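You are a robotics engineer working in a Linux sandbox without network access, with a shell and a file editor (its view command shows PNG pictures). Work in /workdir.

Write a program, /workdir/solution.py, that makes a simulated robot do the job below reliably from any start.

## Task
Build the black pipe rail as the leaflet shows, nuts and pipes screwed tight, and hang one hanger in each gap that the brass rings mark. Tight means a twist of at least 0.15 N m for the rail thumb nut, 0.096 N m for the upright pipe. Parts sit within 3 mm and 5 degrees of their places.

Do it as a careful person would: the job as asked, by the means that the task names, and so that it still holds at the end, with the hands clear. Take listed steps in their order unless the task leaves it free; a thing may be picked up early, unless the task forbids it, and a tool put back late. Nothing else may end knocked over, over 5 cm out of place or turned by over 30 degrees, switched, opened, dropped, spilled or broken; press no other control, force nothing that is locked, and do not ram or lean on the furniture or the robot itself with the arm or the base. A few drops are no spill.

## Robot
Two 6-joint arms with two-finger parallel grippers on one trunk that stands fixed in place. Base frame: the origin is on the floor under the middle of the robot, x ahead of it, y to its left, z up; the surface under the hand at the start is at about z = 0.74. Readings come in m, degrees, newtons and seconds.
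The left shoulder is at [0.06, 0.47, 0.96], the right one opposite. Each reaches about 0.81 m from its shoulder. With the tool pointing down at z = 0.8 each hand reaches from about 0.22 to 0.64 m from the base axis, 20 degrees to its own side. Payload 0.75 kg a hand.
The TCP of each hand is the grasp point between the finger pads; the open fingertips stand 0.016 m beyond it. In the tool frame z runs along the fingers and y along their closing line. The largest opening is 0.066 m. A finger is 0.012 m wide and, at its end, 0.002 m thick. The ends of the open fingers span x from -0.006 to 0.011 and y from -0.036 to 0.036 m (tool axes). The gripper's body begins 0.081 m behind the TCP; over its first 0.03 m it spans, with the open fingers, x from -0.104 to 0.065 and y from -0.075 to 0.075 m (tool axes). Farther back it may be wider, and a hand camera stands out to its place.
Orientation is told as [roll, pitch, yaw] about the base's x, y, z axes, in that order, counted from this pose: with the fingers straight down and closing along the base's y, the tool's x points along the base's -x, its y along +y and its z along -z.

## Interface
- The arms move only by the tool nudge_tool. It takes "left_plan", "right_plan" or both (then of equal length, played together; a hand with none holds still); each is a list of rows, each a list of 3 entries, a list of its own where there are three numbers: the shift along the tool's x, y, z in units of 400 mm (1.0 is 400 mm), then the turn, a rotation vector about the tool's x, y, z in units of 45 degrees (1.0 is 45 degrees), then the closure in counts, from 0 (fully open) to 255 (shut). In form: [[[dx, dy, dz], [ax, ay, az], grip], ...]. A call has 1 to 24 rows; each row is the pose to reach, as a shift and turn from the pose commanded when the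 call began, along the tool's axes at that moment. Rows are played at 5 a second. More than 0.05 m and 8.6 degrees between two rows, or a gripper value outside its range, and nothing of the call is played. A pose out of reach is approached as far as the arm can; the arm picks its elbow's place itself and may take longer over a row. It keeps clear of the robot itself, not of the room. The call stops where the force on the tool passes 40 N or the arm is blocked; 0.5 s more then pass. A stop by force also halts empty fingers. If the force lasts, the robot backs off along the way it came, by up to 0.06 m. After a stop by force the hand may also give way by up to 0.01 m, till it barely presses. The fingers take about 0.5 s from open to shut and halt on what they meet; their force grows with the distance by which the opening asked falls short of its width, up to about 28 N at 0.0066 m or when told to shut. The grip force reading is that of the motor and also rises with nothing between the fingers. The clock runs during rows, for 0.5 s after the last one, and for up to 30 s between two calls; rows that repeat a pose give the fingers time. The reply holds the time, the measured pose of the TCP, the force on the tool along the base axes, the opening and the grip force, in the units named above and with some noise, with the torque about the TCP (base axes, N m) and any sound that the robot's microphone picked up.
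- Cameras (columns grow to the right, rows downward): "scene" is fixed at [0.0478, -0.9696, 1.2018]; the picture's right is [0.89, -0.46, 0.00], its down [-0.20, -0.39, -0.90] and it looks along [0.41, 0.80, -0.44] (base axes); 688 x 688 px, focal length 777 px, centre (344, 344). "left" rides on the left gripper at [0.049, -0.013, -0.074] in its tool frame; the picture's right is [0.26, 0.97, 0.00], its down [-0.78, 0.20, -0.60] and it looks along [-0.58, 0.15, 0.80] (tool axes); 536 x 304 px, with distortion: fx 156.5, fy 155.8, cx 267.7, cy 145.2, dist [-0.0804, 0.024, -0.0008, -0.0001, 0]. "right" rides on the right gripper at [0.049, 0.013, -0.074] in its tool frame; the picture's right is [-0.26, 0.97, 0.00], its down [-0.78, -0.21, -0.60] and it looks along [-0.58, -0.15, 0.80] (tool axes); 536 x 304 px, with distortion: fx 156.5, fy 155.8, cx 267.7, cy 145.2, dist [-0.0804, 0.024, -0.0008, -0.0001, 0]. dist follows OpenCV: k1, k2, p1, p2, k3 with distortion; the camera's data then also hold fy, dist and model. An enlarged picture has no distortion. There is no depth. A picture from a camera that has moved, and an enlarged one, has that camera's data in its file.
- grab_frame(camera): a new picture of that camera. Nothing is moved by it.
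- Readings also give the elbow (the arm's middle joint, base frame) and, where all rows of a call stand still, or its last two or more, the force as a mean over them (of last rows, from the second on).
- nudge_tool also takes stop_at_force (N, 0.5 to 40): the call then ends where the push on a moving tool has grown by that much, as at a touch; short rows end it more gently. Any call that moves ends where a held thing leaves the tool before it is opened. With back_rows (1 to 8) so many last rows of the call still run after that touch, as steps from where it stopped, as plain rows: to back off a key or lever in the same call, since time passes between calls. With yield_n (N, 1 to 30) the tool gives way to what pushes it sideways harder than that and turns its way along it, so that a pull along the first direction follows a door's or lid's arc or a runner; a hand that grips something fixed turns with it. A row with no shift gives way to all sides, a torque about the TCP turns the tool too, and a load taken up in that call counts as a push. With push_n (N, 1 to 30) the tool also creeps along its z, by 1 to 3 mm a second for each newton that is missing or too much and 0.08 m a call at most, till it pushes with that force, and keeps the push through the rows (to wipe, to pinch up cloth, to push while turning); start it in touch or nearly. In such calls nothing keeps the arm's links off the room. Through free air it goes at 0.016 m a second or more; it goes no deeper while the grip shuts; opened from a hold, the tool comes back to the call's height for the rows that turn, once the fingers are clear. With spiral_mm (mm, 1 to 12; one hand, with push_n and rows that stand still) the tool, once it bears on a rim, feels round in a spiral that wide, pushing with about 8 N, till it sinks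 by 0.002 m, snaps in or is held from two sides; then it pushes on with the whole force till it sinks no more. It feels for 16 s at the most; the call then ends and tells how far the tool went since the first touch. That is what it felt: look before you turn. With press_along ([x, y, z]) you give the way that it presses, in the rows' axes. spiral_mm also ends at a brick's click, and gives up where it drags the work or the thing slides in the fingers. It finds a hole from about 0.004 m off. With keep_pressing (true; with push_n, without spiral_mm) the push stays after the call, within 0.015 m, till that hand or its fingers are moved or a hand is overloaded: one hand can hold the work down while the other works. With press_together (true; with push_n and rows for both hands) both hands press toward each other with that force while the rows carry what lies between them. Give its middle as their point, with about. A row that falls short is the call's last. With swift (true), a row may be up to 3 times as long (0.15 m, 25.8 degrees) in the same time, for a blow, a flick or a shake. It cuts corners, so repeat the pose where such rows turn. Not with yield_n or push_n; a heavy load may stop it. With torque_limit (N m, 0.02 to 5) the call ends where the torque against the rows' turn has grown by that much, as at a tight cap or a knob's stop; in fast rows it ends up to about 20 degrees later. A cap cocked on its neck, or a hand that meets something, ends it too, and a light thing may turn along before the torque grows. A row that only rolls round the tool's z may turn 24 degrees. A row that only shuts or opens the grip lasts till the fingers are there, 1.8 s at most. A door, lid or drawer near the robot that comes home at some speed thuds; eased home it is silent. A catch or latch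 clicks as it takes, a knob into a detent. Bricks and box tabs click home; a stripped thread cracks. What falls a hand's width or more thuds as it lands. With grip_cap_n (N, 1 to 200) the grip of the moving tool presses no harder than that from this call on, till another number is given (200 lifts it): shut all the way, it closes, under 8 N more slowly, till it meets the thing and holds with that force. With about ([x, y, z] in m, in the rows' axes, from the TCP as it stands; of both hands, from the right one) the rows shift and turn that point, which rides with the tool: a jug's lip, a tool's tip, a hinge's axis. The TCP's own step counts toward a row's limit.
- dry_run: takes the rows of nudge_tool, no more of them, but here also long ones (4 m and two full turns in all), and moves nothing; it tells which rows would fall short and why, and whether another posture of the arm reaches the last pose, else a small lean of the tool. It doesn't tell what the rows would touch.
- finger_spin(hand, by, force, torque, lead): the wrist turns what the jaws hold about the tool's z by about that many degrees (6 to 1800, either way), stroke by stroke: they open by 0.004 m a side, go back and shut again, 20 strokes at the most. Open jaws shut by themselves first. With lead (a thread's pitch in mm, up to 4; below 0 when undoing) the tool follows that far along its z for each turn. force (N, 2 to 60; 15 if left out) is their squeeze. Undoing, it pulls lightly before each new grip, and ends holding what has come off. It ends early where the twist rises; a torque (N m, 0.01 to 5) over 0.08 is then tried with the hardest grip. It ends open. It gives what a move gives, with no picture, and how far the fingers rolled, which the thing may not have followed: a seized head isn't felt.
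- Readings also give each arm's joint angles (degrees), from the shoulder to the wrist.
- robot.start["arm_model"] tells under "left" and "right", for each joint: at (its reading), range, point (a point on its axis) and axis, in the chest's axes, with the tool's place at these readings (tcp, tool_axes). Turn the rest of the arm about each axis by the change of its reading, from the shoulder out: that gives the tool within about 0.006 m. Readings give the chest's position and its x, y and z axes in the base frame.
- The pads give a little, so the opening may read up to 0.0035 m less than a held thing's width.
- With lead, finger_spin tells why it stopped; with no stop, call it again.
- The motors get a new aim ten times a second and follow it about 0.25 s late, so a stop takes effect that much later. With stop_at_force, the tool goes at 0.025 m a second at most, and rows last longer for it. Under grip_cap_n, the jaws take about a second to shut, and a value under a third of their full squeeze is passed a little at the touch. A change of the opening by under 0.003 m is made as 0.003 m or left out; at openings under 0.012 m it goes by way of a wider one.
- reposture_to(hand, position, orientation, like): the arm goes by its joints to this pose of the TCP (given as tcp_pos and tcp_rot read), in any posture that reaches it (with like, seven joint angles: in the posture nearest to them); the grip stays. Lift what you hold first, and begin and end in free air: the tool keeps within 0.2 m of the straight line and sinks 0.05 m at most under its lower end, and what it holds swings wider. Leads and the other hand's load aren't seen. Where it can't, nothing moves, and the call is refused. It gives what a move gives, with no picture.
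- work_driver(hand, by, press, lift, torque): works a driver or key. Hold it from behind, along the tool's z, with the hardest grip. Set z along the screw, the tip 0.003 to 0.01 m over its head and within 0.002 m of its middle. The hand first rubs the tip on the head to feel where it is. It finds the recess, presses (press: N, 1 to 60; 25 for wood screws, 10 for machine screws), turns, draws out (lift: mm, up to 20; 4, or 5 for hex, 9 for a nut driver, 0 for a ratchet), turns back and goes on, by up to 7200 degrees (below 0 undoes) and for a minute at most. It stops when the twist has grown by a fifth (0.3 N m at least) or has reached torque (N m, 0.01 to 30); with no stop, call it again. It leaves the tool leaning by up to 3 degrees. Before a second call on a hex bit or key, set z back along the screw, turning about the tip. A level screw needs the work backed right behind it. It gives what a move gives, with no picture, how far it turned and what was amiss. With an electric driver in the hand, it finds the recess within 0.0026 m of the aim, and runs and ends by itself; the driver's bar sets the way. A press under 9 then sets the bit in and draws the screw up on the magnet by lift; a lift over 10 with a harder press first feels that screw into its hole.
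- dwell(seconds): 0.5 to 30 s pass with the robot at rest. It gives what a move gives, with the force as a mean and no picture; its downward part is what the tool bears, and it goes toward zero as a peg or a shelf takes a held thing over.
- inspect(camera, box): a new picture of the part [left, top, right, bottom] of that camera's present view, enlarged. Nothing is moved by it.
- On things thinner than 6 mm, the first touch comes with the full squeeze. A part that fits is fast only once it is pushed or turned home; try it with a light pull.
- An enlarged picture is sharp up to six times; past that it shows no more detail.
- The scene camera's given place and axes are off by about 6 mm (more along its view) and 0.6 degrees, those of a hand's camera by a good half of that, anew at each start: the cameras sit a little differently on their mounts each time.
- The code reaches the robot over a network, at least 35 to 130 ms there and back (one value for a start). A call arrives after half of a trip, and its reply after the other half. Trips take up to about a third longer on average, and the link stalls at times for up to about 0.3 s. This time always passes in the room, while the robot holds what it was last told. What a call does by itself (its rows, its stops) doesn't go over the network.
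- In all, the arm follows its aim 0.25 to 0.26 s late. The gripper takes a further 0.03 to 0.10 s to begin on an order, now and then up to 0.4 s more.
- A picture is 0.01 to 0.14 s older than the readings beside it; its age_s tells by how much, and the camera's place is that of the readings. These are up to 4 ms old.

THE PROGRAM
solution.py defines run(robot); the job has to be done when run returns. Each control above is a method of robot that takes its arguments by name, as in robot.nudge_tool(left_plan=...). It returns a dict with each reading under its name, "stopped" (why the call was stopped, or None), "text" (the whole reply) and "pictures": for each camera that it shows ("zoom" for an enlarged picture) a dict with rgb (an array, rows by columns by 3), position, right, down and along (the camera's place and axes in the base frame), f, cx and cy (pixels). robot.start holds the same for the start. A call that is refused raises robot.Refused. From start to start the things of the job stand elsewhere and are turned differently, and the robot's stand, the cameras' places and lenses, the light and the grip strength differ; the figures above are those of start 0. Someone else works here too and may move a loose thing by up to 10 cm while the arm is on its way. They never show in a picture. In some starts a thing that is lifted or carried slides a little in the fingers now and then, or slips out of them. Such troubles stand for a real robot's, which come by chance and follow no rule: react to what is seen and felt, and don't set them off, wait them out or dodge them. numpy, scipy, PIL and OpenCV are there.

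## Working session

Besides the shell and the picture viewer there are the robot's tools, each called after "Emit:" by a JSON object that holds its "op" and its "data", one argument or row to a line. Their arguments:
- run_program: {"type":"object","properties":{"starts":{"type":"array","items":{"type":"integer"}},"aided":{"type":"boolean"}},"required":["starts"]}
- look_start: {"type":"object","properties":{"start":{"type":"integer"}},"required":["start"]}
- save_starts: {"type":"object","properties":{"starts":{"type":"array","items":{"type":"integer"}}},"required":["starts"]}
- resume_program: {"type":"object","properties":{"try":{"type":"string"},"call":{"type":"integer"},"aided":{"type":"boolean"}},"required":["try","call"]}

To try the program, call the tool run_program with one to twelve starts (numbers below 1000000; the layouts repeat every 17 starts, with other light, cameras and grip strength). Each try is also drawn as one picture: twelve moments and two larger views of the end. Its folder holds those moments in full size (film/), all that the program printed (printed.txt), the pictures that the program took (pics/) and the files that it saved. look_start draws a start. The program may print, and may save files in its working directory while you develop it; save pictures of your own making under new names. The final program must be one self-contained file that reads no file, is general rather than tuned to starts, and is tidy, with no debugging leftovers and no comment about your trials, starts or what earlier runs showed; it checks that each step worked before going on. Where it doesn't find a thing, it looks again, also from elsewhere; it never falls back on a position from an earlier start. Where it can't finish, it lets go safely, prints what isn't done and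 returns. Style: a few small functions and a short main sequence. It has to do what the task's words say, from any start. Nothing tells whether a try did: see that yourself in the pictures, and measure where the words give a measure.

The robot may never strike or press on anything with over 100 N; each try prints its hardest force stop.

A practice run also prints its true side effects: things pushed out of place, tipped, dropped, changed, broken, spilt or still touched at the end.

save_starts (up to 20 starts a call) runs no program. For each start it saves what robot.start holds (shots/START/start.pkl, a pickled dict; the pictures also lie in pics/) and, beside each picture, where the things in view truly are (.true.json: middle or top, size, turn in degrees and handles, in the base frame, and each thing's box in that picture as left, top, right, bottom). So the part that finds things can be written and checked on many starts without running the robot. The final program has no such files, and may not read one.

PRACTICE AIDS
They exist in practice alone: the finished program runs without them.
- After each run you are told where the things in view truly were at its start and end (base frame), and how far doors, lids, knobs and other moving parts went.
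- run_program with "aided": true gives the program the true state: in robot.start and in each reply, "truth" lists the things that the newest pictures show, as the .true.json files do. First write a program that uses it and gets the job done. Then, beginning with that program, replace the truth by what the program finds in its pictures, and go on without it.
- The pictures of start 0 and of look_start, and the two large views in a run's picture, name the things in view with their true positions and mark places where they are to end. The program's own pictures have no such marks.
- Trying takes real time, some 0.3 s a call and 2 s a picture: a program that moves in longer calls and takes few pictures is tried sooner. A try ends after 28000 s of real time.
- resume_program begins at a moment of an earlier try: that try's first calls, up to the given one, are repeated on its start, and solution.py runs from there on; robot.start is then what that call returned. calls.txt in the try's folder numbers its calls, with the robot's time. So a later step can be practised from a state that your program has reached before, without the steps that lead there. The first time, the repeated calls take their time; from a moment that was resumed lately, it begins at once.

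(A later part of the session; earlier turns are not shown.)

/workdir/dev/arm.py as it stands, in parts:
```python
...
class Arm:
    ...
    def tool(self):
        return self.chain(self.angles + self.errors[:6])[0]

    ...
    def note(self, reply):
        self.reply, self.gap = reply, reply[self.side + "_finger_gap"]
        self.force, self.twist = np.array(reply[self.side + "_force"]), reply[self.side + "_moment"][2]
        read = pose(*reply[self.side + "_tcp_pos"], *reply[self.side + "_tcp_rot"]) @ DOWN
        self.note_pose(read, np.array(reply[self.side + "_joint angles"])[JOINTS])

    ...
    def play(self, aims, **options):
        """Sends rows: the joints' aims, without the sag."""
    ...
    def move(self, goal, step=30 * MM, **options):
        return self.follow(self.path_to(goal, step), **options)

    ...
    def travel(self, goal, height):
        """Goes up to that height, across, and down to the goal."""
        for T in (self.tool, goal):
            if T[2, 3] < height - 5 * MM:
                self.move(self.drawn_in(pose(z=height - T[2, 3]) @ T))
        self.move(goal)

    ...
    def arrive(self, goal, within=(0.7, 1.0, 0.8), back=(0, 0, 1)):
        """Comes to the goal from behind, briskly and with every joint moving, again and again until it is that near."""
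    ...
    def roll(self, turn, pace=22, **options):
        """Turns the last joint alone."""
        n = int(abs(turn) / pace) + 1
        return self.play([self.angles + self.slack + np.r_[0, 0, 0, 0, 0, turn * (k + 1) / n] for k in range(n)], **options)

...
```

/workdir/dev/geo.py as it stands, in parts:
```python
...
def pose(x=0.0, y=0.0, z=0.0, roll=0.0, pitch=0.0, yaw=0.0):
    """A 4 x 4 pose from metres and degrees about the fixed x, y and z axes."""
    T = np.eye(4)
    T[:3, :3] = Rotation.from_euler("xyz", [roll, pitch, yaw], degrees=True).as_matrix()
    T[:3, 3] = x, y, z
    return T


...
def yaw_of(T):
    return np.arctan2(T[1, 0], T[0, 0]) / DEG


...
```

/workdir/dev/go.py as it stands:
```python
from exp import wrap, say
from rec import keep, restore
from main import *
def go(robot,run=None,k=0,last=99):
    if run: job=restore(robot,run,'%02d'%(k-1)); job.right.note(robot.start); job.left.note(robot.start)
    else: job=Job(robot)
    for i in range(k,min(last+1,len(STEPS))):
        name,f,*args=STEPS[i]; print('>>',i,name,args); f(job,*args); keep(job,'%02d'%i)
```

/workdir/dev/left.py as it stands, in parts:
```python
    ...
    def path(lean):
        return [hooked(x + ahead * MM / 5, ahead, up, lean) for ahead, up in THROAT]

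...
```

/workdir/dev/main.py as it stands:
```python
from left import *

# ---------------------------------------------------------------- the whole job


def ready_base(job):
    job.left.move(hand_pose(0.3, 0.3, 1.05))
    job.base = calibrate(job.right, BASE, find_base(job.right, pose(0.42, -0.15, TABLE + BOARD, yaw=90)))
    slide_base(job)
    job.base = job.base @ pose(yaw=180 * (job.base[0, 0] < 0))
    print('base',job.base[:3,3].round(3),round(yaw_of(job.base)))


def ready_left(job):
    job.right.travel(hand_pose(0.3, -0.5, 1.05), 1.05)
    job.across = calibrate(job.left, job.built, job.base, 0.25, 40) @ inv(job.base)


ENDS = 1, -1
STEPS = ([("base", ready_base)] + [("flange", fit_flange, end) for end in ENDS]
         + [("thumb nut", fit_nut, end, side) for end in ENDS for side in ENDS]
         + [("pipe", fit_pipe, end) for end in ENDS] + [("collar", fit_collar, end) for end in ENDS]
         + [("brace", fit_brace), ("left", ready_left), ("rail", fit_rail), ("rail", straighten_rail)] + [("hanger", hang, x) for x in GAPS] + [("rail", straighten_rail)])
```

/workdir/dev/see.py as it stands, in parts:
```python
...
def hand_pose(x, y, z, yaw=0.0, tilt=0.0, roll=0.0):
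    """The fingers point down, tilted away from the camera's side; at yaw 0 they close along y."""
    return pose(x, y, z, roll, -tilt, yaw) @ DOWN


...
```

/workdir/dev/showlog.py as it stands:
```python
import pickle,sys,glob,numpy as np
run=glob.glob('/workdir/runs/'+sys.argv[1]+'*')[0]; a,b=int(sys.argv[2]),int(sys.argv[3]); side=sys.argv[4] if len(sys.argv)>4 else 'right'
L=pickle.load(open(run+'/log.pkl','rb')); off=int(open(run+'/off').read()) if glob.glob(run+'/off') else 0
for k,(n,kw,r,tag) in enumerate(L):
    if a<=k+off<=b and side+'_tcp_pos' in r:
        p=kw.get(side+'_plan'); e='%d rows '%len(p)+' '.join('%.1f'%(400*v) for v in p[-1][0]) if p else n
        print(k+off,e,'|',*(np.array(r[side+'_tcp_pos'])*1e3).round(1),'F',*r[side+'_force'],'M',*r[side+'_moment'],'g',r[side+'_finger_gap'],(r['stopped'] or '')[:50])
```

```bash
cd /workdir; for s in 137 139 140 141 142 143; do echo "#### $s"; grep -v "^plan\|pulled\|left the tool" runs/038_start$s/out.txt | grep -v "^  regrip.*0.00$" | grep -v "^survey" | cut -c1-150 ; done
```

```text
#### 137
>> 0 base []
cal 12 [0.21 0.37 0.69] [ 0.33  0.11 -0.25 -0.13 -1.14  0.47  0.43 -2.26  5.81 -0.08  0.    0.24] [ 7.1  3.6  0.2 -0.2]
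take nut [ 334.6 -271.2  739.8] 0.88 miss [1.1  0.62 0.32] clear 0.016
  lower 14.9 left 1.1 [-0.6 -1.4 10.8]
base [ 0.39 -0.2   0.76] 26
== 00: call 229 t=289 cpu=50 15:48
>> 1 flange [1]
take flange [ 426.7 -398.8  744.3] 0.74 miss [0.42 1.02 0.34] clear 0.027
  post [-0.9  0.1  0.2 -0.  -0.   0.1] 0.90
  at [ 0.1  0.  21.3  0.1  0.2 -0.3]
  lower 8.0 left -2.0 [0.9 0.9 0.6]
  lower 12.3 left 1.6 [-8.5 -6.6  9. ]
  at [ 0.9 -0.4 -0.4  0.   0.  -0.6]
flange [ 1.1 -0.6 -0.8 -0.3 -0.1 -0.4] 0.62
== 01: call 265 t=338 cpu=50 15:49
>> 2 flange [-1]
take flange [ 427.4 -490.9  744.6] 0.77 miss [0.57 0.4  0.39] clear 0.036
  post [ 0.7  0.4 -0.1  0.  -0.1 -0.2] 0.77
  at [ 0.5  0.4 21.7 -0.1  0.1  0.3]
  lower 8.0 left -1.5 [1.3 0.7 1.2]
  lower 13.9 left 1.2 [-0.5 -1.8  8.9]
  at [-0.7  0.8 -0.8 -0.2  0.1  0.3]
flange [-0.3  0.5 -0.7 -0.1 -0.1  0.1] 0.73
== 02: call 301 t=385 cpu=51 15:50
>> 3 thumb nut [1, 1]
take nut [ 409.2 -221.4  761.8] 0.80 miss [0.57 1.16 0.18] clear 0.023
  post [ 0.2 -0.  -0.6 -0.  -0.  -0. ] 0.64
  at [-0.2  0.2 17.3  0.2 -0.1  0.1]
  lower 8.0 left 5.8 [ 4.3  4.  10.9]
  at [ 0.2  1.  15.2  0.3  0.1  0. ]
  ! 330 the right tool went since the first touch: [-0.0024, -0.0007, -0.0107] row 2 (right hand): it sank and bears again, or is held from two sides
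  spiral [ 0.5 -1.6  4.6 -0.2 -0.2 -0.6] [ 6.3  5.  -3. ]
  inhand nut [-0.5 -0.   1.2 -0.1  0.3  0. ] 0.93 0.0224
  lower 7.9 left 7.7 [7.7 5.8 4.6]
  at [ 0.  -1.5  5.7 -0.2  0.1 -0.6]
  regrip 0.73 [0.4 0.7 0.2]  ! 448 row 13 T
[0.29, 0.36, 0.35, 0.35, 0.36, 0.3][-1.4 -0.4 -0.3] J6 16 0.3 0.23
  regrip 0.73 [0.7 0.1 0.1][0.17, 0.1, 0.29, 0.41, 0.4, 0.43, 0.46, 0.48][-0.7 -0.9 -0.7] J6 -117 0.48 0.33
nut [-0.9 -1.  -0.6 -0.3 -0.  -0. ] 0.81
== 03: call 477 t=674 cpu=53 15:54
>> 4 thumb nut [1, -1]
take nut [ 349.9 -380.   744.1] 0.72 miss [0.72 1.05 0.41] clear 0.034
  post [-0.4 -1.2  0.1 -0.   0.  -0.3] 0.86
  at [ 0.1  0.3 17.   0.1 -0.1  0.1]
  lower 8.0 left 0.2 [-2.5 -0.5  2.6]
  lower 10.9 left 7.9 [-3.9 -1.7  9.3]
  at [-0.1  0.8  5.9  0.6 -0.4  0. ]
  regrip 0.82 [0.6 0.9 0.2]  ! 603 row 11 T
[0.39, 0.43, 0.49, 0.28, 0.32][-0.8 -0.7 -0.3] J6 -5 0.32 0.31
  regrip 0.76 [0.5 0.7 0.4][0.29, 0.28, 0.31, 0.27, 0.22, 0.39, 0.44][-0.7 -1.  -0.8] J6 -123 0.44 0.27
nut [-0.6 -1.2 -0.5 -0.3  0.1  0. ] 0.86
== 04: call 629 t=918 cpu=55 16:01
>> 5 thumb nut [-1, 1]
take nut [ 330.3 -460.4  743.9] 0.65 miss [0.54 1.22 0.17] clear 0.013
  post [-0.5  0.5 -0.1 -0.   0.  -0.2] 0.67
  at [-0.4  0.3 17.7 -0.1 -0.1 -0.1]
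  lower 8.0 left 4.2 [-0.6 -0.8 13.6]
  at [-1.8  0.5 13.9  0.1 -0.1  0.2]
  ! 654 the right tool went since the first touch: [0.001, -0.0066, -0.0107] row 2 (right hand): it sank and bears again, or is held from two sides
  spiral [ 4.3 -1.2  3.1  0.5  0.2  0.5] [-0.1 -0.2  2.3]
  inhand nut [ 0.4 -0.   0.7 -0.  -1.8  0.1] 0.84 0.0224
  lower 5.9 left 5.7 [-1.5 -1.9  9.8]
  at [ 4.6 -1.2  3.7  0.5 -1.5  0.4]
  regrip 0.67 [0.6 0.  0.2]  ! 763 row 12 T
[0.33, 0.19, 0.28, 0.22, 0.27, 0.36, 0.36, 0.23][-1.2 -8.3  0.1] J6 20 0.23 0.18
  regrip 0.73 [0.2 0.5 0.1][0.33, 0.29, 0.23, 0.09, 0.22][-1.1 -8.5 -0.5] J6 -136 0.22 0.11
  regrip 0.74 [0.9 0.6 0.2][0.37, 0.25, 0.28, 0.21, 0.11][-1.1 -8.8 -0.5] J6 -135 0.11 0.10
  regrip 0.76 [0.3 0.3 0.5][0.18, 0.29, 0.32, 0.32, 0.2, 0.16][-2.8 -6.  -0.3] J6 -128 0.16 0.14
  regrip 0.77 [0.3 0.4 0.3][0.08, 0.14, 0.23, 0.28, 0.27, 0.16][-4.6 -2.7 -0.5] J6 -129 0.16 0.09
  regrip 0.67 [0.5 0.5 0.2][0.14, 0.02, 0.15, 0.46, 0.44, 0.5][-5.1 -3.1 -0.6] J6 -131 0.5 0.28
  regrip 0.71 [0.8 0.4 0.3][0.15, 0.09, 0.21, 0.38, 0.28, 0.28, 0.08, 0.21][-5.1 -3.2 -0.5] J6 -116 0.21 0.10
  regrip 0.73 [0.1 0.8 0.2][0.24, 0.17, 0.11, 0.13, 0.33, 0.3, 0.23, 0.19][-7.2  0.6 -0.6] J6 -116 0.19 0.12
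  regrip 0.79 [0.6 0.8 0.2][0.31, 0.29, 0.22][-7.4  0.8 -0.6] J6 -147 0.22 0.11
EXC regrip:240 < screw:263 < fit_nut:277 < go:8 < run:4 Trouble('the nut is not where it was left')
#### 139
>> 0 base []
cal 8 [0.29 0.47 0.84] [ 1.15 -0.17  0.11  0.34 -0.26  3.11  1.32  0.27  0.96  0.16 -0.31  0.15] [ 8.5  3.7  0.3 -2.1]
take nut [ 319.1 -211.9  739.8] 0.83 miss [0.21 0.68 0.38] clear 0.025
  lower 14.8 left 1.4 [-11.7  -9.8  11.8]
take nut [ 318.1 -322.4  743.5] 0.82 miss [0.39 0.83 0.32] clear 0.013
  lower 14.0 left 0.9 [-1.3 -2.5 12. ]
base [ 0.39 -0.19  0.76] 21
== 00: call 311 t=390 cpu=66 15:50
>> 1 flange [1]
take flange [ 409.7 -347.9  744.5] 0.71 miss [0.45 0.4  0.27] clear 0.026
  post [-0.1  0.1  0.1 -0.  -0.  -0. ] 0.89
  at [ 0.1 -0.2 22.5 -0.   0.1  0.1]
  lower 8.0 left -1.1 [-0.4  0.1  1.9]
  lower 14.9 left 1.8 [ 0.4  1.5 10.9]
  at [ 1.  -0.1 -0.3  0.  -0.1 -0.1]
flange [ 0.8 -0.2 -0.3 -0.2  0.1  0.5] 0.62
== 01: call 348 t=437 cpu=66 15:51
>> 2 flange [-1]
take flange [ 412.6 -440.   744.5] 0.75 miss [0.82 0.3  0.42] clear 0.035
  post [ 0.2 -0.7 -0.3  0.  -0.1 -0.2] 0.75
  at [-0.6  0.3 22.6  0.1 -0.1  0.1]
  lower 8.0 left -1.5 [0.8 0.1 1.6]
  lower 14.6 left 0.4 [-0.8 -1.  12.3]
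  at [-0.2  1.9 -1.6  0.2 -0.2  0.3]
flange [ 0.8  0.3 -0.3 -0.3 -0.1 -0.4] 0.65
== 02: call 389 t=488 cpu=67 15:52
>> 3 thumb nut [1, 1]
take nut [ 399.6 -210.6  761.9] 0.79 miss [0.1  0.42 0.4 ] clear 0.027
  post [ 0.7  0.5 -0.2 -0.  -0.   0.2] 0.58
  at [-0.6 -0.2 16.6 -0.1 -0.1 -0.1]
  lower 8.0 left -2.7 [2.4 0.1 3.4]
  lower 8.3 left 8.1 [-0.2 -1.4 11.9]
  at [ 0.7 -0.3  6.1 -0.  -0.2 -0. ]
  regrip 0.74 [0.5 0.1 0.3]  ! 509 row 13 T
[0.36, 0.33, 0.36, 0.15][-1.2  0.4  0.4] J6 12 0.15 0.23
  regrip 0.71 [0.4 0.4 0.3][0.09, 0.21, 0.33, 0.27, 0.31, 0.06][-0.7  0.5 -0.2] J6 -129 0.06 0.18
  regrip 0.73 [0.7 0.4 0.2][0.16, 0.13, 0.28, 0.32, 0.35, 0.35, 0.27][-0.8  0.6 -0.2] J6 -123 0.27 0.22
nut [-0.9  0.8 -0.  -0.2 -0.5  0. ] 0.80
== 03: call 552 t=719 cpu=69 15:56
>> 4 thumb nut [1, -1]
take nut [ 359.1 -235.2  762. ] 0.80 miss [0.47 0.   0.24] clear 0.020
  post [-0.3  0.5 -0.1 -0.   0.  -0.1] 0.81
  at [ 0.1  0.4 17.1 -0.  -0.1  0.4]
  lower 8.0 left -1.2 [0.8 0.9 4.5]
  inhand nut [-0.  -0.1 -1.4 -0.5 -0.1 -0. ] 0.87 0.0225
  lower 8.3 left 8.3 [-1.4 -0.1 13.1]
  at [-0.2  0.1  6.3 -0.4 -0.2  0.3]
  regrip 0.79 [0.9 0.  0.2]  ! 674 row 12 T
[0.31, 0.37, 0.36, 0.31, 0.27][-1.  -2.4  0.5] J6 -2 0.27 0.24
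  regrip 0.79 [0.8 0.3 0.1][0.36, 0.24, 0.08, 0.27, 0.41, 0.34, 0.14][-0.6 -2.2  0.1] J6 -123 0.14 0.24
nut [-0.7 -2.4  0.4 -0.4  0.   0. ] 0.84
== 04: call 701 t=944 cpu=71 16:00
>> 5 thumb nut [-1, 1]
take nut [ 333.2 -374.8  743.9] 0.79 miss [0.37 0.4  0.42] clear 0.036
EXC in_hand:51 < enter:188 < put:209 < fit_nut:277 < go:8 < run:4 Trouble('the nut is not in the hand')
#### 140
>> 0 base []
cal 13 [0.2  0.37 0.62] [-0.28  0.21  0.06 -0.42  1.18 -0.75 -2.4   1.33 -4.47  0.01 -0.27  0.18] [-9.5 -0.9 -0.8  0.9]
take nut [ 290.5 -242.9  739.1] 0.90 miss [1.58 1.32 0.32] clear 0.017
  lower 16.7 left 1.1 [ 7.3  5.7 10.7]
base [ 0.38 -0.19  0.76] 16
== 00: call 315 t=396 cpu=60 15:50
>> 1 flange [1]
take flange [ 367.3 -352.2  743.1] 0.77 miss [0.35 0.95 0.24] clear 0.027
  post [ 0.3  1.1 -0.7  0.   0.   0.2] 0.77
  at [-1.2 -0.2 22.9 -0.   0.1  0.1]
  lower 8.0 left -1.1 [1.2 0.  1.9]
  lower 15.7 left 1.1 [1.3 0.7 9. ]
  at [-0.7 -0.4 -0.9 -0.  -0.   0.3]
flange [-0.9 -0.4  0.   0.   0.3  0.2] 0.67
== 01: call 365 t=467 cpu=61 15:51
>> 2 flange [-1]
take flange [ 366.7 -444.7  742.9] 0.79 miss [0.49 0.84 0.37] clear 0.035
  post [-1.7  1.   0.4 -0.   0.1 -0.1] 0.69
  at [-1.9  0.4 22.   0.   0.1 -0. ]
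  lower 8.0 left 6.9 [-0.9 -3.6 12.8]
  at [-1.5  0.4 20.9  0.   0.1  0.1]
  ! 398 the right tool went since the first touch: [0.0031, -0.0023, -0.0219] row 2 (right hand): it sank and bears again, or is held from two sides
  spiral [ 0.7 -2.1 -0.9  0.5 -0.6  0.2] [0.2 0.9 2.3]
  inhand flange [-0.1  0.3  1.1 -0.4  0.5 -0. ] 0.66 0.027
  lower 2.8 left 2.1 [ 1.   1.6 10.7]
  at [ 0.7 -1.8  0.1  0.1 -0.3  0.2]
flange [ 0.5 -2.   0.7  0.2  0.1  0. ] 0.65
== 02: call 405 t=533 cpu=61 15:52
>> 3 thumb nut [1, 1]
  trouble the nut is no longer where it was
take nut [ 391.2 -209.1  760.6] 0.86 miss [0.51 1.84 0.14] clear 0.024
  post [ 0.5 -2.3 -0.5 -0.   0.   0.4] 0.70
  at [ 0.6  0.3 16.2 -0.1  0.1 -0.3]
  lower 8.0 left -0.8 [1.9 2.7 3.4]
  lower 9.0 left 7.2 [-0.5  0.6  9.5]
  at [-0.1  1.   5.2 -0.2  0.8 -0.4]
  regrip 0.77 [0.7 0.2 0.3]  ! 649 row 15 T
[0.32, 0.3, 0.24, 0.3, 0.2][ 0.3 -0.1  0.4] J6 38 0.2 0.18
  regrip 0.75 [2.  1.  0.2][0.17, 0.27, 0.26, 0.51, 0.83, 0.91][ 0.5 -2.8 -0.2] J6 -131 0.91 0.71
EXC regrip:240 < screw:263 < fit_nut:277 < go:8 < run:4 Trouble('the nut is not where it was left')
#### 141
>> 0 base []
cal 12 [0.18 0.35 0.59] [ 0.01 -0.08  0.03  1.42  1.6   0.64  2.11  4.36  0.51  0.14 -0.1   0.39] [20.3  0.5 -0.4 -1.7]
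take nut [ 279.3 -320.3  743.6] 0.85 miss [1.12 0.13 0.1 ] clear 0.015
EXC take:78 < park:101 < slide_base:139 < ready_base:9 < go:8 < run:4 Trouble('the nut is not in the hand')
#### 142
>> 0 base []
cal 12 [0.4  0.65 1.09] [-1.15 -0.22 -0.11  0.87 -0.25 -3.29 -3.34 -0.2   2.37 -0.19 -0.19  0.16] [10.9 -4.6  0.9  1.2]
base [ 0.39 -0.2   0.76] 27
== 00: call 263 t=336 cpu=61 15:49
>> 1 flange [1]
take flange [ 413.7 -408.8  745.7] 0.75 miss [0.81 0.28 0.15] clear 0.026
  post [ 0.2 -0.6  0.  -0.  -0.   0.2] 0.82
  at [-0.7  0.6 22.9 -0.   0.1 -0.1]
  lower 8.0 left 0.3 [-0.4 -0.4  1.8]
  lower 17.0 left 2.3 [-0.5 -0.9 11.2]
  at [-0.2  0.1  0.3 -0.7  0.1 -0.1]
flange [-0.1  0.7  0.5 -0.4 -0.2  0.4] 0.70
== 01: call 309 t=398 cpu=62 15:50
>> 2 flange [-1]
take flange [ 413.9 -500.5  746.1] 0.79 miss [1.33 1.32 0.19] clear 0.036
  post [ 1.4 -1.2 -0.2 -0.1 -0.   0. ] 0.70
  at [ 0.   0.6 21.7  0.   0.   0.1]
  lower 8.0 left 6.7 [-0.6  0.1  7.9]
  at [-0.1  1.2 20.4  0.   0.   0.3]
  ! 340 the right tool went since the first touch: [-0.0059, 0.0006, -0.0222] row 2 (right hand): it sank and bears again, or is held from two sides
  spiral [-4.4  4.6 -2.1  0.2 -1.2 -0.2] [0.5 1.9 1.6]
  inhand flange [-0.  -0.3  0.6 -2.5  0.1 -0.1] 0.65 0.027
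  lower 0.8 left 0.5 [ 0.3 -0.4 12. ]
  at [-4.4  4.2 -1.5 -2.3 -1.2 -0.3]
flange [-4.3  4.  -0.  -0.5 -0.2  0.8] 0.71
== 02: call 348 t=462 cpu=63 15:51
>> 3 thumb nut [1, 1]
take nut [ 336.4 -390.4  745.3] 0.75 miss [0.4  0.99 0.39] clear 0.017
  post [-2.9  2.2  0.6 -0.  -0.1 -0.2] 0.64
  at [ 0.1  0.4 16.4  0.2 -0.1  0.2]
  lower 8.0 left -1.3 [0.6 1.5 1.9]
  lower 8.4 left 7.4 [-3.3 -3.3  9.3]
  at [ 1.1  1.1  5.4  0.7 -0.6 -0. ]
  regrip 0.75 [0.1 0.4 0.1]  ! 485 row 14 T
[0.31, 0.3, 0.35, 0.2][-0.6 -0.7 -0.2] J6 7 0.2 0.21
  regrip 0.71 [0.3 0.9 0.2][0.26, 0.36, 0.34, 0.36, 0.41, 0.19][ 0.4 -1.3 -0.8] J6 -130 0.19 0.26
nut [-0.2 -1.  -0.8 -1.   0.  -0. ] 0.75
== 03: call 514 t=711 cpu=65 15:55
>> 4 thumb nut [1, -1]
take nut [ 337.5 -433.3  745.2] 0.73 miss [0.77 0.47 0.13] clear 0.019
  post [ 0.4 -0.4 -0.2  0.   0.  -0.3] 0.85
  at [ 0.6 -0.2 16.3 -0.3 -0.  -0. ]
  lower 8.0 left 7.7 [-2.2 -1.9 10.9]
  at [ 1.  -0.8 16.  -0.4 -0.2 -0.1]
  ! 540 the right tool went since the first touch: [-0.0048, -0.0035, -0.0102] row 2 (right hand): it sank and bears again, or is held from two sides
  spiral [-3.7  1.3  5.7 -0.9 -1.2  0. ] [5.3 3.1 2.8]
  lower 8.2 left 8.1 [-0.1  0.9 12. ]
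  at [-3.8  0.7  6.1 -1.5 -0.7  0. ]
  regrip 0.80 [0.5 0.1 0.1]  ! 647 row 15 T
[0.42, 0.45, 0.34][-4.1  0.5  0.2] J6 17 0.34 0.35
  regrip 0.75 [0.6 0.  0.2][0.2, 0.0, 0.19, 0.43, 0.4, 0.18][-4.1  0.5 -0. ] J6 -129 0.18 0.33
nut [-4.2  0.9  0.1 -0.5 -0.2 -0. ] 0.80
== 04: call 670 t=952 cpu=67 16:01
>> 5 thumb nut [-1, 1]
take nut [ 337.1 -476.   745.2] 0.72 miss [0.82 0.17 0.34] clear 0.018
  inhand nut [ 0.3 -1.4  1.2 -0.7  0.5  0. ] 0.84 0.0228
  post [-4.   3.6 -0.4 -0.  -0.1 -0.6] 0.64
  at [-0.6 -0.3 16.7 -0.1 -0.   0.2]
  lower 8.0 left -0.5 [ 1.9 -0.6  2.3]
  inhand nut [ 0.3  0.6 -0.6  1.2 -0.3  0. ] 0.89 0.0228
  lower 9.3 left 5.3 [-0.4 -0.8 11.4]
  at [-0.6 -0.6  3.3  1.3 -0.3  0.5]
  regrip 0.70 [0.2 0.7 0.2]  ! 794 row 13 T
[0.34, 0.39, 0.39, 0.27, 0.26, 0.2][ 0.5 -1.6 -0.3] J6 15 0.2 0.22
  regrip 0.72 [0.4 0.8 0.2][0.25, 0.25, 0.3, 0.29, 0.35, 0.26, 0.09][ 0.6 -1.2 -0.8] J6 -123 0.09 0.13
  regrip 0.70 [0.6 0.4 0.4][0.35, 0.21, 0.3, 0.09, 0.24, 0.37, 0.34, 0.25][ 0.3 -0.7 -0.8] J6 -116 0.25 0.18
  regrip 0.73 [0.8 0.9 0.3][0.16, 0.25, 0.33, 0.27, 0.11][-0.  -1.3 -0.7] J6 -135 0.11 0.10
  regrip 0.73 [0.4 0.8 0.3][0.09, 0.22, 0.32, 0.28, 0.31, 0.19][-1.  -1.2 -1.1] J6 -129 0.19 0.14
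  regrip 0.72 [0.3 0.7 0.3][0.12, 0.2, 0.09, 0.35, 0.44, 0.24, 0.14][-0.9 -1.1 -0.9] J6 -123 0.14 0.18
  regrip 0.66 [0.5 0.5 0.2][0.32, 0.25, -0.01][-1.  -1.2 -1. ] J6 -146 -0.01 0.08
  regrip 0.67 [0.3 0.8 0.3][0.35, 0.3, 0.21, 0.13, 0.27, 0.9, 0.54][-1.3 -1.3 -0.9] J6 -123 0.54 0.37
nut [-3.1  0.6  0.8  0.4  0.1  0. ] 0.12
== 05: call 930 t=1287 cpu=69 16:07
>> 6 thumb nut [-1, -1]
take nut [ 337.3 -519.   745.5] 0.78 miss [0.44 0.01 0.26] clear 0.013
  post [-9.9 11.8  0.2  0.  -0.   0.1] 0.07
EXC sight_post:174 < enter:189 < put:209 < fit_nut:277 < go:8 < run:4 Trouble('the base is not where it was')
#### 143
>> 0 base []
cal 13 [0.21 0.39 0.66] [ 0.78  0.16 -0.45 -1.17  1.15  1.49  2.56 -1.46 -4.45  0.16 -0.15  0.1 ] [-13.9   3.7   0.6   0.3]
take nut [ 321.  -217.4  739.8] 0.83 miss [0.62 0.38 0.19] clear 0.018
  lower 15.0 left 0.9 [1.2 0.8 9.6]
take collar [ 366.7 -236.7  740.4] 0.84 miss [1.08 0.1  0.24] clear 0.038
  lower 14.7 left 1.2 [-3.1 -3.3 10.3]
take nut [ 325.5 -286.3  740. ] 0.82 miss [1.35 1.22 0.59] clear 0.033
  lower 13.4 left 0.9 [2.1 0.5 9.8]
  ! 438 row 4 (right hand): the force on the tool passed its limit at 40 N (the readings are from after the stop)
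base [ 0.41 -0.19  0.76] 17
== 00: call 495 t=648 cpu=83 15:54
>> 1 flange [1]
take flange [ 431.9 -349.8  744.2] 0.72 miss [0.75 0.12 0.23] clear 0.028
  post [ 0.1  1.1 -0.9 -0.   0.   0.2] 0.78
  at [-0.3 -0.5 21.9 -0.1 -0.  -0.1]
  lower 8.0 left -1.5 [-0.9 -1.8  0.6]
  lower 14.3 left 2.5 [-4.8 -4.7 10.1]
  at [-0.3  0.6  0.5 -0.2 -0.1 -0.3]
flange [ 0.1  0.2  0.7 -0.2 -0.   0.4] 0.69
== 01: call 536 t=700 cpu=83 15:55
>> 2 flange [-1]
take flange [ 430.3 -442.5  744.2] 0.76 miss [1.88 1.06 0.33] clear 0.037
  inhand flange [ 1.2 -1.   0.1  0.4 -0.   0.6] 0.67 0.027
  post [-0.6 -0.6  1.2 -0.1 -0.  -0. ] 0.71
  at [ 0.3 -0.1 21.5 -0.2  0.1  0. ]
  lower 8.0 left -0.8 [0.6 1.4 2.2]
  inhand flange [ 0.   0.  -0.1  0.1 -0.   0.1] 0.59 0.027
  lower 14.5 left 1.0 [-3.2 -1.3 13.3]
  at [ 0.3 -0.  -1.  -0.   0.1 -0.1]
flange [ 0.2 -0.4 -0.7 -0.2 -0.1  1.5] 0.62
== 02: call 587 t=767 cpu=84 15:56
>> 3 thumb nut [1, 1]
  trouble the nut is no longer where it was
take nut [ 390.4 -176.1  761.7] 0.81 miss [1.13 0.42 0.1 ] clear 0.016
  post [ 0.9  0.5 -0.8 -0.  -0.   0.3] 0.71
  at [-1.2  3.1 16.5  0.1  0.2  0. ]
  lower 8.0 left 6.9 [ 6.   4.7 11.9]
  at [-0.7  2.5 15.4 -0.2  0.1  0. ]
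  ! 711 the right tool went since the first touch: [-0.0047, -0.0051, -0.0103] row 2 (right hand): it sank and bears again, or is held from two sides
  spiral [ 4.5 -1.   5.   0.3  1.6 -0. ] [6.2 2.7 1.8]
  inhand nut [ 0.2  0.1  0.8  0.3 -1.1 -0. ] 0.86 0.0226
  lower 8.0 left 7.7 [3.1 2.2 9.2]
  at [ 4.6 -0.8  5.7  0.7  0.6 -0. ]
  regrip 0.67 [0.8 0.7 0.1]  ! 846 row 12 T
[0.18, 0.28, 0.27, 0.35, 0.52][-3.6 -4.4  0. ] J6 -11 0.52 0.24
EXC regrip:240 < screw:263 < fit_nut:277 < go:8 < run:4 Trouble('the nut is not where it was left')
```

```bash
cd /workdir; python dev/showlog.py 038_start139 706 716 | cut -c1-170; echo; python dev/showlog.py 038_start141 204 211| cut -c1-170; echo; python dev/showlog.py 038_start136 458 482| cut -c1-170
cat > solution.py <<'E'
import sys; sys.path.insert(0,'/workdir/dev')
from go import *
@wrap
def run(robot):
    job=Job(robot); a=job.right; job.left.move(hand_pose(.3,.3,1.05))
    for x,y in (.48,-.16),(.27,-.27):
      for back in (1,-1):
        G=hand_pose(x,y,.95); a.travel(G,.97); a.roll(-150-a.angles[5]); G=pose(x,y,.95,yaw=yaw_of(a.tool@DOWN))@DOWN
        a.arrive(G,back=(0,0,back)); P=lambda t:print('%-8s'%t,((a.tool-G)[:3,3]*1e3).round(1),a.angles.round(2),a.force,a.twist)
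        print(x,y,back); P('arrive'); a.note(robot.dwell(seconds=4)); P('dwell')
        for k in range(2):
            a.play([a.angles+a.slack+np.r_[0,0,0,0,0,12*(j%2==0)] for j in range(12)]); P('dither')
        for k in range(2):
            a.roll(150); P('half'); a.roll(150); P('fwd'); a.roll(-300); P('back')
E
```

```text
706 dwell | 335.4 -379.0 816.3 F 0.3 1.2 3.5 M -0.03 0.1 -0.17 g 0.0365 
708 1 rows -10.2 3.1 17.4 | 340.3 -378.8 797.2 F -4.2 -3.4 1.6 M 0.04 0.07 -0.07 g 0.0365 
709 5 rows 9.2 -2.1 26.2 | 337.4 -378.5 773.1 F 0.3 0.4 2.8 M -0.07 0.05 -0.07 g 0.0365 
710 5 rows 0.8 -1.8 -0.2 | 337.0 -379.3 773.8 F 1.1 0.9 3.3 M -0.02 0.07 -0.01 g 0.0365 
711 5 rows 0.1 -0.6 0.2 | 337.2 -380.1 773.4 F 1.3 1.4 2.6 M -0.05 0.08 -0.04 g 0.0365 
712 2 rows -0.0 0.0 0.0 | 337.5 -380.3 772.9 F 0.4 1.7 5.6 M 0.0 0.11 -0.06 g 0.0225 
713 5 rows -6.9 0.0 -48.2 | 335.9 -381.4 812.6 F -0.8 0.3 -5.7 M 0.03 -0.07 0.05 g 0.0225 
714 6 rows 1.0 -0.7 -158.9 | 336.1 -382.9 970.3 F 2.6 0.8 0.4 M -0.05 0.07 -0.01 g 0.0 stopped in row 6 (right hand): the held thing left
715 15 rows 58.1 224.2 3.3 | 215.3 -190.4 963.0 F -3.0 -6.7 -1.3 M 0.1 -0.03 -0.16 g 0.0 
716 5 rows -0.6 0.1 132.4 | 216.8 -185.8 836.2 F 0.9 -0.3 3.3 M 0.01 0.05 -0.13 g 0.0 

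205 1 rows -6.0 -6.9 18.4 | 288.0 -320.2 793.9 F -5.4 -2.8 2.3 M -0.05 0.05 0.0 g 0.0371 
206 5 rows 4.1 7.3 24.6 | 287.6 -318.8 773.6 F 2.1 0.7 3.0 M -0.11 0.04 0.01 g 0.0371 
207 5 rows -1.2 2.0 0.2 | 286.9 -317.9 773.4 F 1.6 0.6 3.6 M -0.05 0.05 -0.02 g 0.0371 
208 5 rows -0.4 0.4 0.0 | 286.4 -316.7 774.8 F 1.8 -0.2 3.5 M -0.01 0.1 0.0 g 0.0371 
209 5 rows 0.0 -0.0 0.6 | 285.9 -316.0 773.8 F 2.7 0.8 3.3 M -0.02 0.1 -0.02 g 0.0371 
210 2 rows 0.0 -0.0 0.0 | 285.5 -316.2 773.5 F 0.7 -0.1 4.0 M -0.01 -0.02 -0.1 g 0.0228 
211 5 rows -6.8 -4.7 -48.0 | 283.8 -317.5 814.0 F -2.0 -0.6 0.4 M 0.11 -0.04 0.02 g 0.0 stopped in row 5 (right hand): the held thing left

458 5 rows -0.4 0.3 0.1 | 486.3 -114.6 798.8 F 1.4 1.8 3.1 M -0.01 0.09 0.1 g 0.0368 
459 2 rows -0.0 0.0 0.0 | 486.2 -115.0 798.1 F 2.3 0.7 3.7 M 0.07 0.11 0.03 g 0.0223 
460 1 rows -0.0 0.0 1.0 | 486.2 -115.0 797.8 F 5.7 2.6 4.5 M 0.0 0.09 0.05 g 0.0223 
461 1 rows 0.0 -0.0 0.0 | 486.4 -114.8 797.6 F -2.0 -4.8 2.8 M 0.09 0.03 0.32 g 0.0223 
462 1 rows 0.0 -0.0 0.0 | 487.1 -114.4 797.5 F -0.1 -2.4 8.2 M 0.05 0.1 0.32 g 0.0223 
463 1 rows 0.0 -0.0 0.0 | 487.9 -114.4 797.4 F 6.0 3.2 6.2 M -0.01 0.09 0.27 g 0.0228 
464 1 rows 0.0 -0.0 0.0 | 488.7 -114.8 797.3 F 3.9 1.8 -0.3 M -0.19 0.01 0.29 g 0.0228 
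465 2 rows 0.0 -0.0 0.0 | 488.4 -114.6 797.2 F -1.1 -0.6 -0.4 M 0.05 -0.13 -0.06 g 0.0366 
466 1 rows 4.1 -3.0 -35.8 | 485.3 -116.0 814.0 F 7.9 5.5 -3.7 M -0.09 0.03 0.03 g 0.0366 
467 2 rows 0.0 0.0 -0.0 | 485.9 -115.5 815.2 F 5.8 3.9 -3.6 M 0.1 -0.09 -0.11 g 0.0366 
468 dwell | 485.9 -115.4 815.5 F 6.2 4.4 -3.5 M 0.06 -0.05 -0.11 g 0.0366 
470 1 rows 8.7 3.8 -17.3 | 490.1 -112.4 829.6 F 2.0 1.9 -4.8 M -0.13 0.02 -0.09 g 0.0366 
471 5 rows -12.9 0.3 48.0 | 488.4 -114.2 803.9 F 1.9 0.1 2.9 M -0.01 0.12 0.07 g 0.0366 
472 5 rows -2.2 -0.5 6.3 | 487.2 -114.6 796.7 F -0.8 -0.1 2.7 M -0.04 0.1 0.11 g 0.0366 
473 2 rows 0.0 0.0 -0.0 | 487.7 -114.4 796.0 F 1.9 2.1 1.8 M -0.11 0.01 -0.08 g 0.0225 
474 1 rows -0.0 0.0 1.0 | 487.9 -114.3 795.7 F 1.1 0.1 7.9 M -0.02 0.07 -0.07 g 0.0223 
475 1 rows 0.0 -0.0 0.0 | 487.8 -114.3 795.4 F 2.4 1.9 5.5 M -0.13 0.06 0.18 g 0.0223 
476 1 rows 0.0 -0.0 0.0 | 487.8 -114.4 794.9 F 3.3 1.8 0.9 M -0.12 0.09 0.26 g 0.0223 
477 1 rows 0.0 -0.0 0.0 | 488.5 -114.4 794.5 F 5.5 3.7 5.7 M 0.0 0.13 0.26 g 0.0225 
478 1 rows 0.0 -0.0 0.0 | 488.8 -114.3 794.4 F 4.6 1.0 5.3 M 0.47 0.01 1.16 g 0.0223 
479 1 rows 0.0 -0.0 0.0 | 486.0 -113.9 794.3 F -2.6 -2.7 5.1 M 0.33 -0.32 0.79 g 0.0223 
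480 1 rows 0.0 -0.0 0.0 | 485.0 -113.0 794.4 F 5.0 3.7 6.8 M 0.13 -0.09 0.88 g 0.0223 
481 2 rows 0.0 -0.0 -0.0 | 485.7 -112.4 794.4 F -1.4 -2.5 3.7 M 0.14 0.14 0.68 g 0.0361 
482 1 rows 2.9 -3.4 -34.7 | 482.5 -121.3 795.0 F 8.1 3.6 -13.7 M 0.43 -0.42 0.5 g 0.0366 
```

Emit:
{"op": "run_program", "data": {
  "starts": [136]
}}

```text
start 136: the program ran to its end; ended at 193 s after 87 calls; force stops 0; side effects: none; picture: runs/039_start136/film.png
truly, at the start (base frame, m): oak base middle [0.408, -0.157, 0.761], turned -91.0 degrees; pipe flange middle [0.372, -0.4, 0.752], turned -90.0 degrees; brass collar middle [0.436, -0.395, 0.754], turned 93.0 degrees; pipe flange middle [0.372, -0.492, 0.752], turned -90.0 degrees; brass collar middle [0.47, -0.459, 0.754], turned -47.0 degrees; oak brace middle [0.42, -0.564, 0.763], turned 0.0 degrees; top rail middle [0.38, 0.282, 0.763], turned 164.0 degrees; small hanger middle [0.298, 0.15, 0.796], turned -4.0 degrees; small hanger middle [0.332, 0.148, 0.796], turned -4.0 degrees; small hanger middle [0.366, 0.146, 0.796], turned -4.0 degrees; small hanger middle [0.4, 0.143, 0.796], turned -4.0 degrees; small hanger middle [0.434, 0.141, 0.796], turned -4.0 degrees; small hanger middle [0.468, 0.138, 0.796], turned -4.0 degrees; rail thumb nut middle [0.295, -0.381, 0.754], turned -90.0 degrees; rail thumb nut middle [0.275, -0.273, 0.75], turned 144.0 degrees; upright pipe middle [0.535, -0.4, 0.819], turned -90.0 degrees
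truly, at the end (base frame, m): oak base middle [0.408, -0.157, 0.761], turned -91.0 degrees; pipe flange middle [0.372, -0.4, 0.752], turned -90.0 degrees; brass collar middle [0.436, -0.395, 0.754], turned 93.0 degrees; pipe flange middle [0.372, -0.492, 0.752], turned -90.0 degrees; brass collar middle [0.47, -0.459, 0.754], turned -47.0 degrees; oak brace middle [0.42, -0.564, 0.763], turned 0.0 degrees; top rail middle [0.38, 0.282, 0.763], turned 164.0 degrees; small hanger middle [0.298, 0.15, 0.796], turned -4.0 degrees; small hanger middle [0.332, 0.148, 0.796], turned -4.0 degrees; small hanger middle [0.366, 0.146, 0.796], turned -4.0 degrees; small hanger middle [0.4, 0.143, 0.796], turned -4.0 degrees; small hanger middle [0.434, 0.141, 0.796], turned -4.0 degrees; small hanger middle [0.468, 0.138, 0.796], turned -4.0 degrees; rail thumb nut middle [0.295, -0.381, 0.754], turned -90.0 degrees; rail thumb nut middle [0.275, -0.273, 0.75], turned 144.0 degrees; upright pipe middle [0.535, -0.4, 0.819], turned -90.0 degrees
back     [2.7 1.4 4.6] [  43.29   -9.17  120.9     0.19   67.4  -149.22] [ 1.   1.  -0.1] -0.07
```

```bash
cd /workdir; cat runs/039*/out.txt
```

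```text
0.48 -0.16 1
arrive   [ 1.1 -0.8 -1.7] [  36.25   35.49   58.6     0.06   85.81 -148.69] [3.8 3.1 2.3] 0.13
dwell    [ 0.9 -1.2 -3.8] [  36.23   35.43   59.1     0.06   85.37 -148.62] [2.9 2.6 1.8] 0.06
dither   [ 0.2 -2.  -4. ] [  36.24   35.54   58.96   -0.04   85.82 -147.9 ] [2.7 3.  3. ] -0.08
dither   [-0.9 -2.  -4.3] [  36.21   35.5    59.09    0.21   85.93 -147.84] [-3.4 -2.4 -0.1] -0.06
half     [-0.8 -2.3 -4.3] [36.22 35.54 59.01  0.11 86.09  1.08] [-3.9 -2.3 -0.3] 0.1
fwd      [-1.1 -2.6 -4.3] [ 36.2   35.55  59.01   0.17  86.17 151.05] [-10.8  -7.7  -2.7] 0.09
back     [-0.3 -2.3 -4.2] [  36.18   35.62   58.86    0.12   86.09 -147.87] [-2.5 -1.9 -0.1] -0.08
half     [-0.8 -2.5 -4.5] [36.17 35.61 58.94  0.21 86.19  0.91] [-10.1  -8.2  -3. ] 0.07
fwd      [-0.5 -2.2 -5.1] [ 36.19  35.55  59.16   0.18  85.79 151.24] [-2.  -2.2 -1. ] 0.08
back     [ 0.2 -2.3 -4.7] [  36.16   35.54   59.1     0.1    85.71 -147.99] [1.4 1.6 1.4] -0.1
0.48 -0.16 -1
arrive   [-0.3 -0.5  1. ] [  36.35   35.28   58.45    0.11   86.26 -149.5 ] [-3.2 -1.  -4.3] -0.09
dwell    [ 0.6 -0.3  3.6] [  36.33   35.18   58.13    0.04   86.37 -149.51] [-1.3 -0.5 -3.4] -0.1
dither   [ 1.6 -0.1  5.3] [  36.34   35.16   57.83   -0.11   86.43 -149.29] [ 1.6  2.  -0.8] -0.07
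dither   [ 2.8 -0.3  5.5] [  36.3    35.15   57.82   -0.27   86.19 -149.32] [ 5.3  4.3 -1. ] -0.08
half     [ 2.6 -0.2  5.8] [36.31 35.15 57.77 -0.2  86.33 -0.42] [7.7 5.7 0.6] 0.11
fwd      [2.8 0.3 6.2] [ 36.27  35.09  57.79  -0.01  86.13 149.53] [7.4 6.5 1. ] 0.09
back     [ 3.  -0.1  6.5] [  36.27   35.04   57.82   -0.15   86.12 -148.97] [5.6 4.2 1.5] -0.06
half     [ 1.5 -0.4  6.4] [36.28 34.97 57.96  0.   86.41 -0.46] [-1.  -1.  -1.8] 0.07
fwd      [2.3 0.2 6.8] [ 36.29  34.97  57.89  -0.01  86.15 149.56] [5.5 2.7 0.6] 0.07
back     [ 2.2 -0.6  7. ] [  36.27   34.99   57.81   -0.13   86.4  -149.07] [1.7 1.  0. ] -0.09
0.27 -0.27 1
arrive   [-0.5  0.2  0.4] [  43.76   -8.87  121.46   -0.12   67.42 -150.23] [-0.4  1.2  3.6] 0.06
dwell    [-0.9 -0.4 -0.7] [  43.75   -8.83  121.64   -0.16   67.33 -150.12] [0.4 0.9 3.2] 0.03
dither   [ 1.7 -2.  -2.1] [  43.07   -8.55  121.64   -0.01   67.09 -149.76] [-0.7 -1.   1.4] -0.08
dither   [ 1.7 -2.4 -2.9] [  43.1    -8.42  121.66   -0.15   67.12 -149.68] [-0.7 -0.9  0.4] -0.04
half     [ 0.9 -2.9 -2.8] [ 43.13  -8.45 121.67  -0.12  67.41  -0.87] [-0.9 -2.2  0.5] 0.14
fwd      [ 1.1 -1.9 -2.8] [ 43.12  -8.39 121.61   0.08  67.23 149.35] [-0.8 -0.7  0.3] 0.05
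back     [ 1.3 -3.  -3.4] [  43.11   -8.33  121.68   -0.22   67.29 -149.34] [-0.3 -1.4  0. ] -0.05
half     [ 1.3 -2.2 -3.4] [ 43.11  -8.32 121.67  -0.01  67.2   -1.23] [ 0.3  1.2 -0.1] 0.09
fwd      [ 1.8 -2.3 -3.4] [ 43.12  -8.31 121.65  -0.16  67.09 149.45] [1.1 1.3 0.7] 0.11
back     [ 1.8 -2.2 -3.6] [  43.11   -8.32  121.71   -0.14   66.98 -149.37] [0.9 1.4 1.1] -0.1
0.27 -0.27 -1
arrive   [ 0.3 -0.4  0.8] [  43.37   -8.83  121.32    0.17   67.58 -149.93] [-0.6  1.1 -4.1] -0.1
dwell    [1.1 0.1 1.8] [  43.31   -8.82  121.11    0.21   67.65 -150.01] [-0.2  0.8 -3.7] -0.06
dither   [2.1 0.3 2.9] [  43.35   -8.97  121.04   -0.01   67.52 -149.29] [ 2.  1. -3.] -0.08
dither   [2.3 0.1 3.6] [  43.27   -9.1   121.04    0.03   67.52 -149.08] [ 1.   1.2 -2.2] -0.15
half     [2.5 0.5 3.8] [ 43.26  -9.08 120.97   0.11  67.55   0.08] [ 1.  -0.3 -2.7] 0.07
fwd      [1.7 0.4 3.8] [ 43.24  -9.12 121.01   0.29  67.63 149.79] [-0.9 -1.8 -2. ] 0.06
back     [2.9 1.  4. ] [  43.23   -9.06  120.91    0.16   67.42 -149.17] [ 3.6  3.3 -0.5] -0.07
half     [1.7 0.7 4.3] [ 43.25  -9.13 120.92   0.33  67.75  -0.61] [-1.1 -1.5 -2.4] 0.03
fwd      [2.6 1.  4.5] [ 43.31  -9.18 120.94   0.13  67.45 149.32] [ 0.8  0.7 -2. ] 0.11
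back     [2.7 1.4 4.6] [  43.29   -9.17  120.9     0.19   67.4  -149.22] [ 1.   1.  -0.1] -0.07
```

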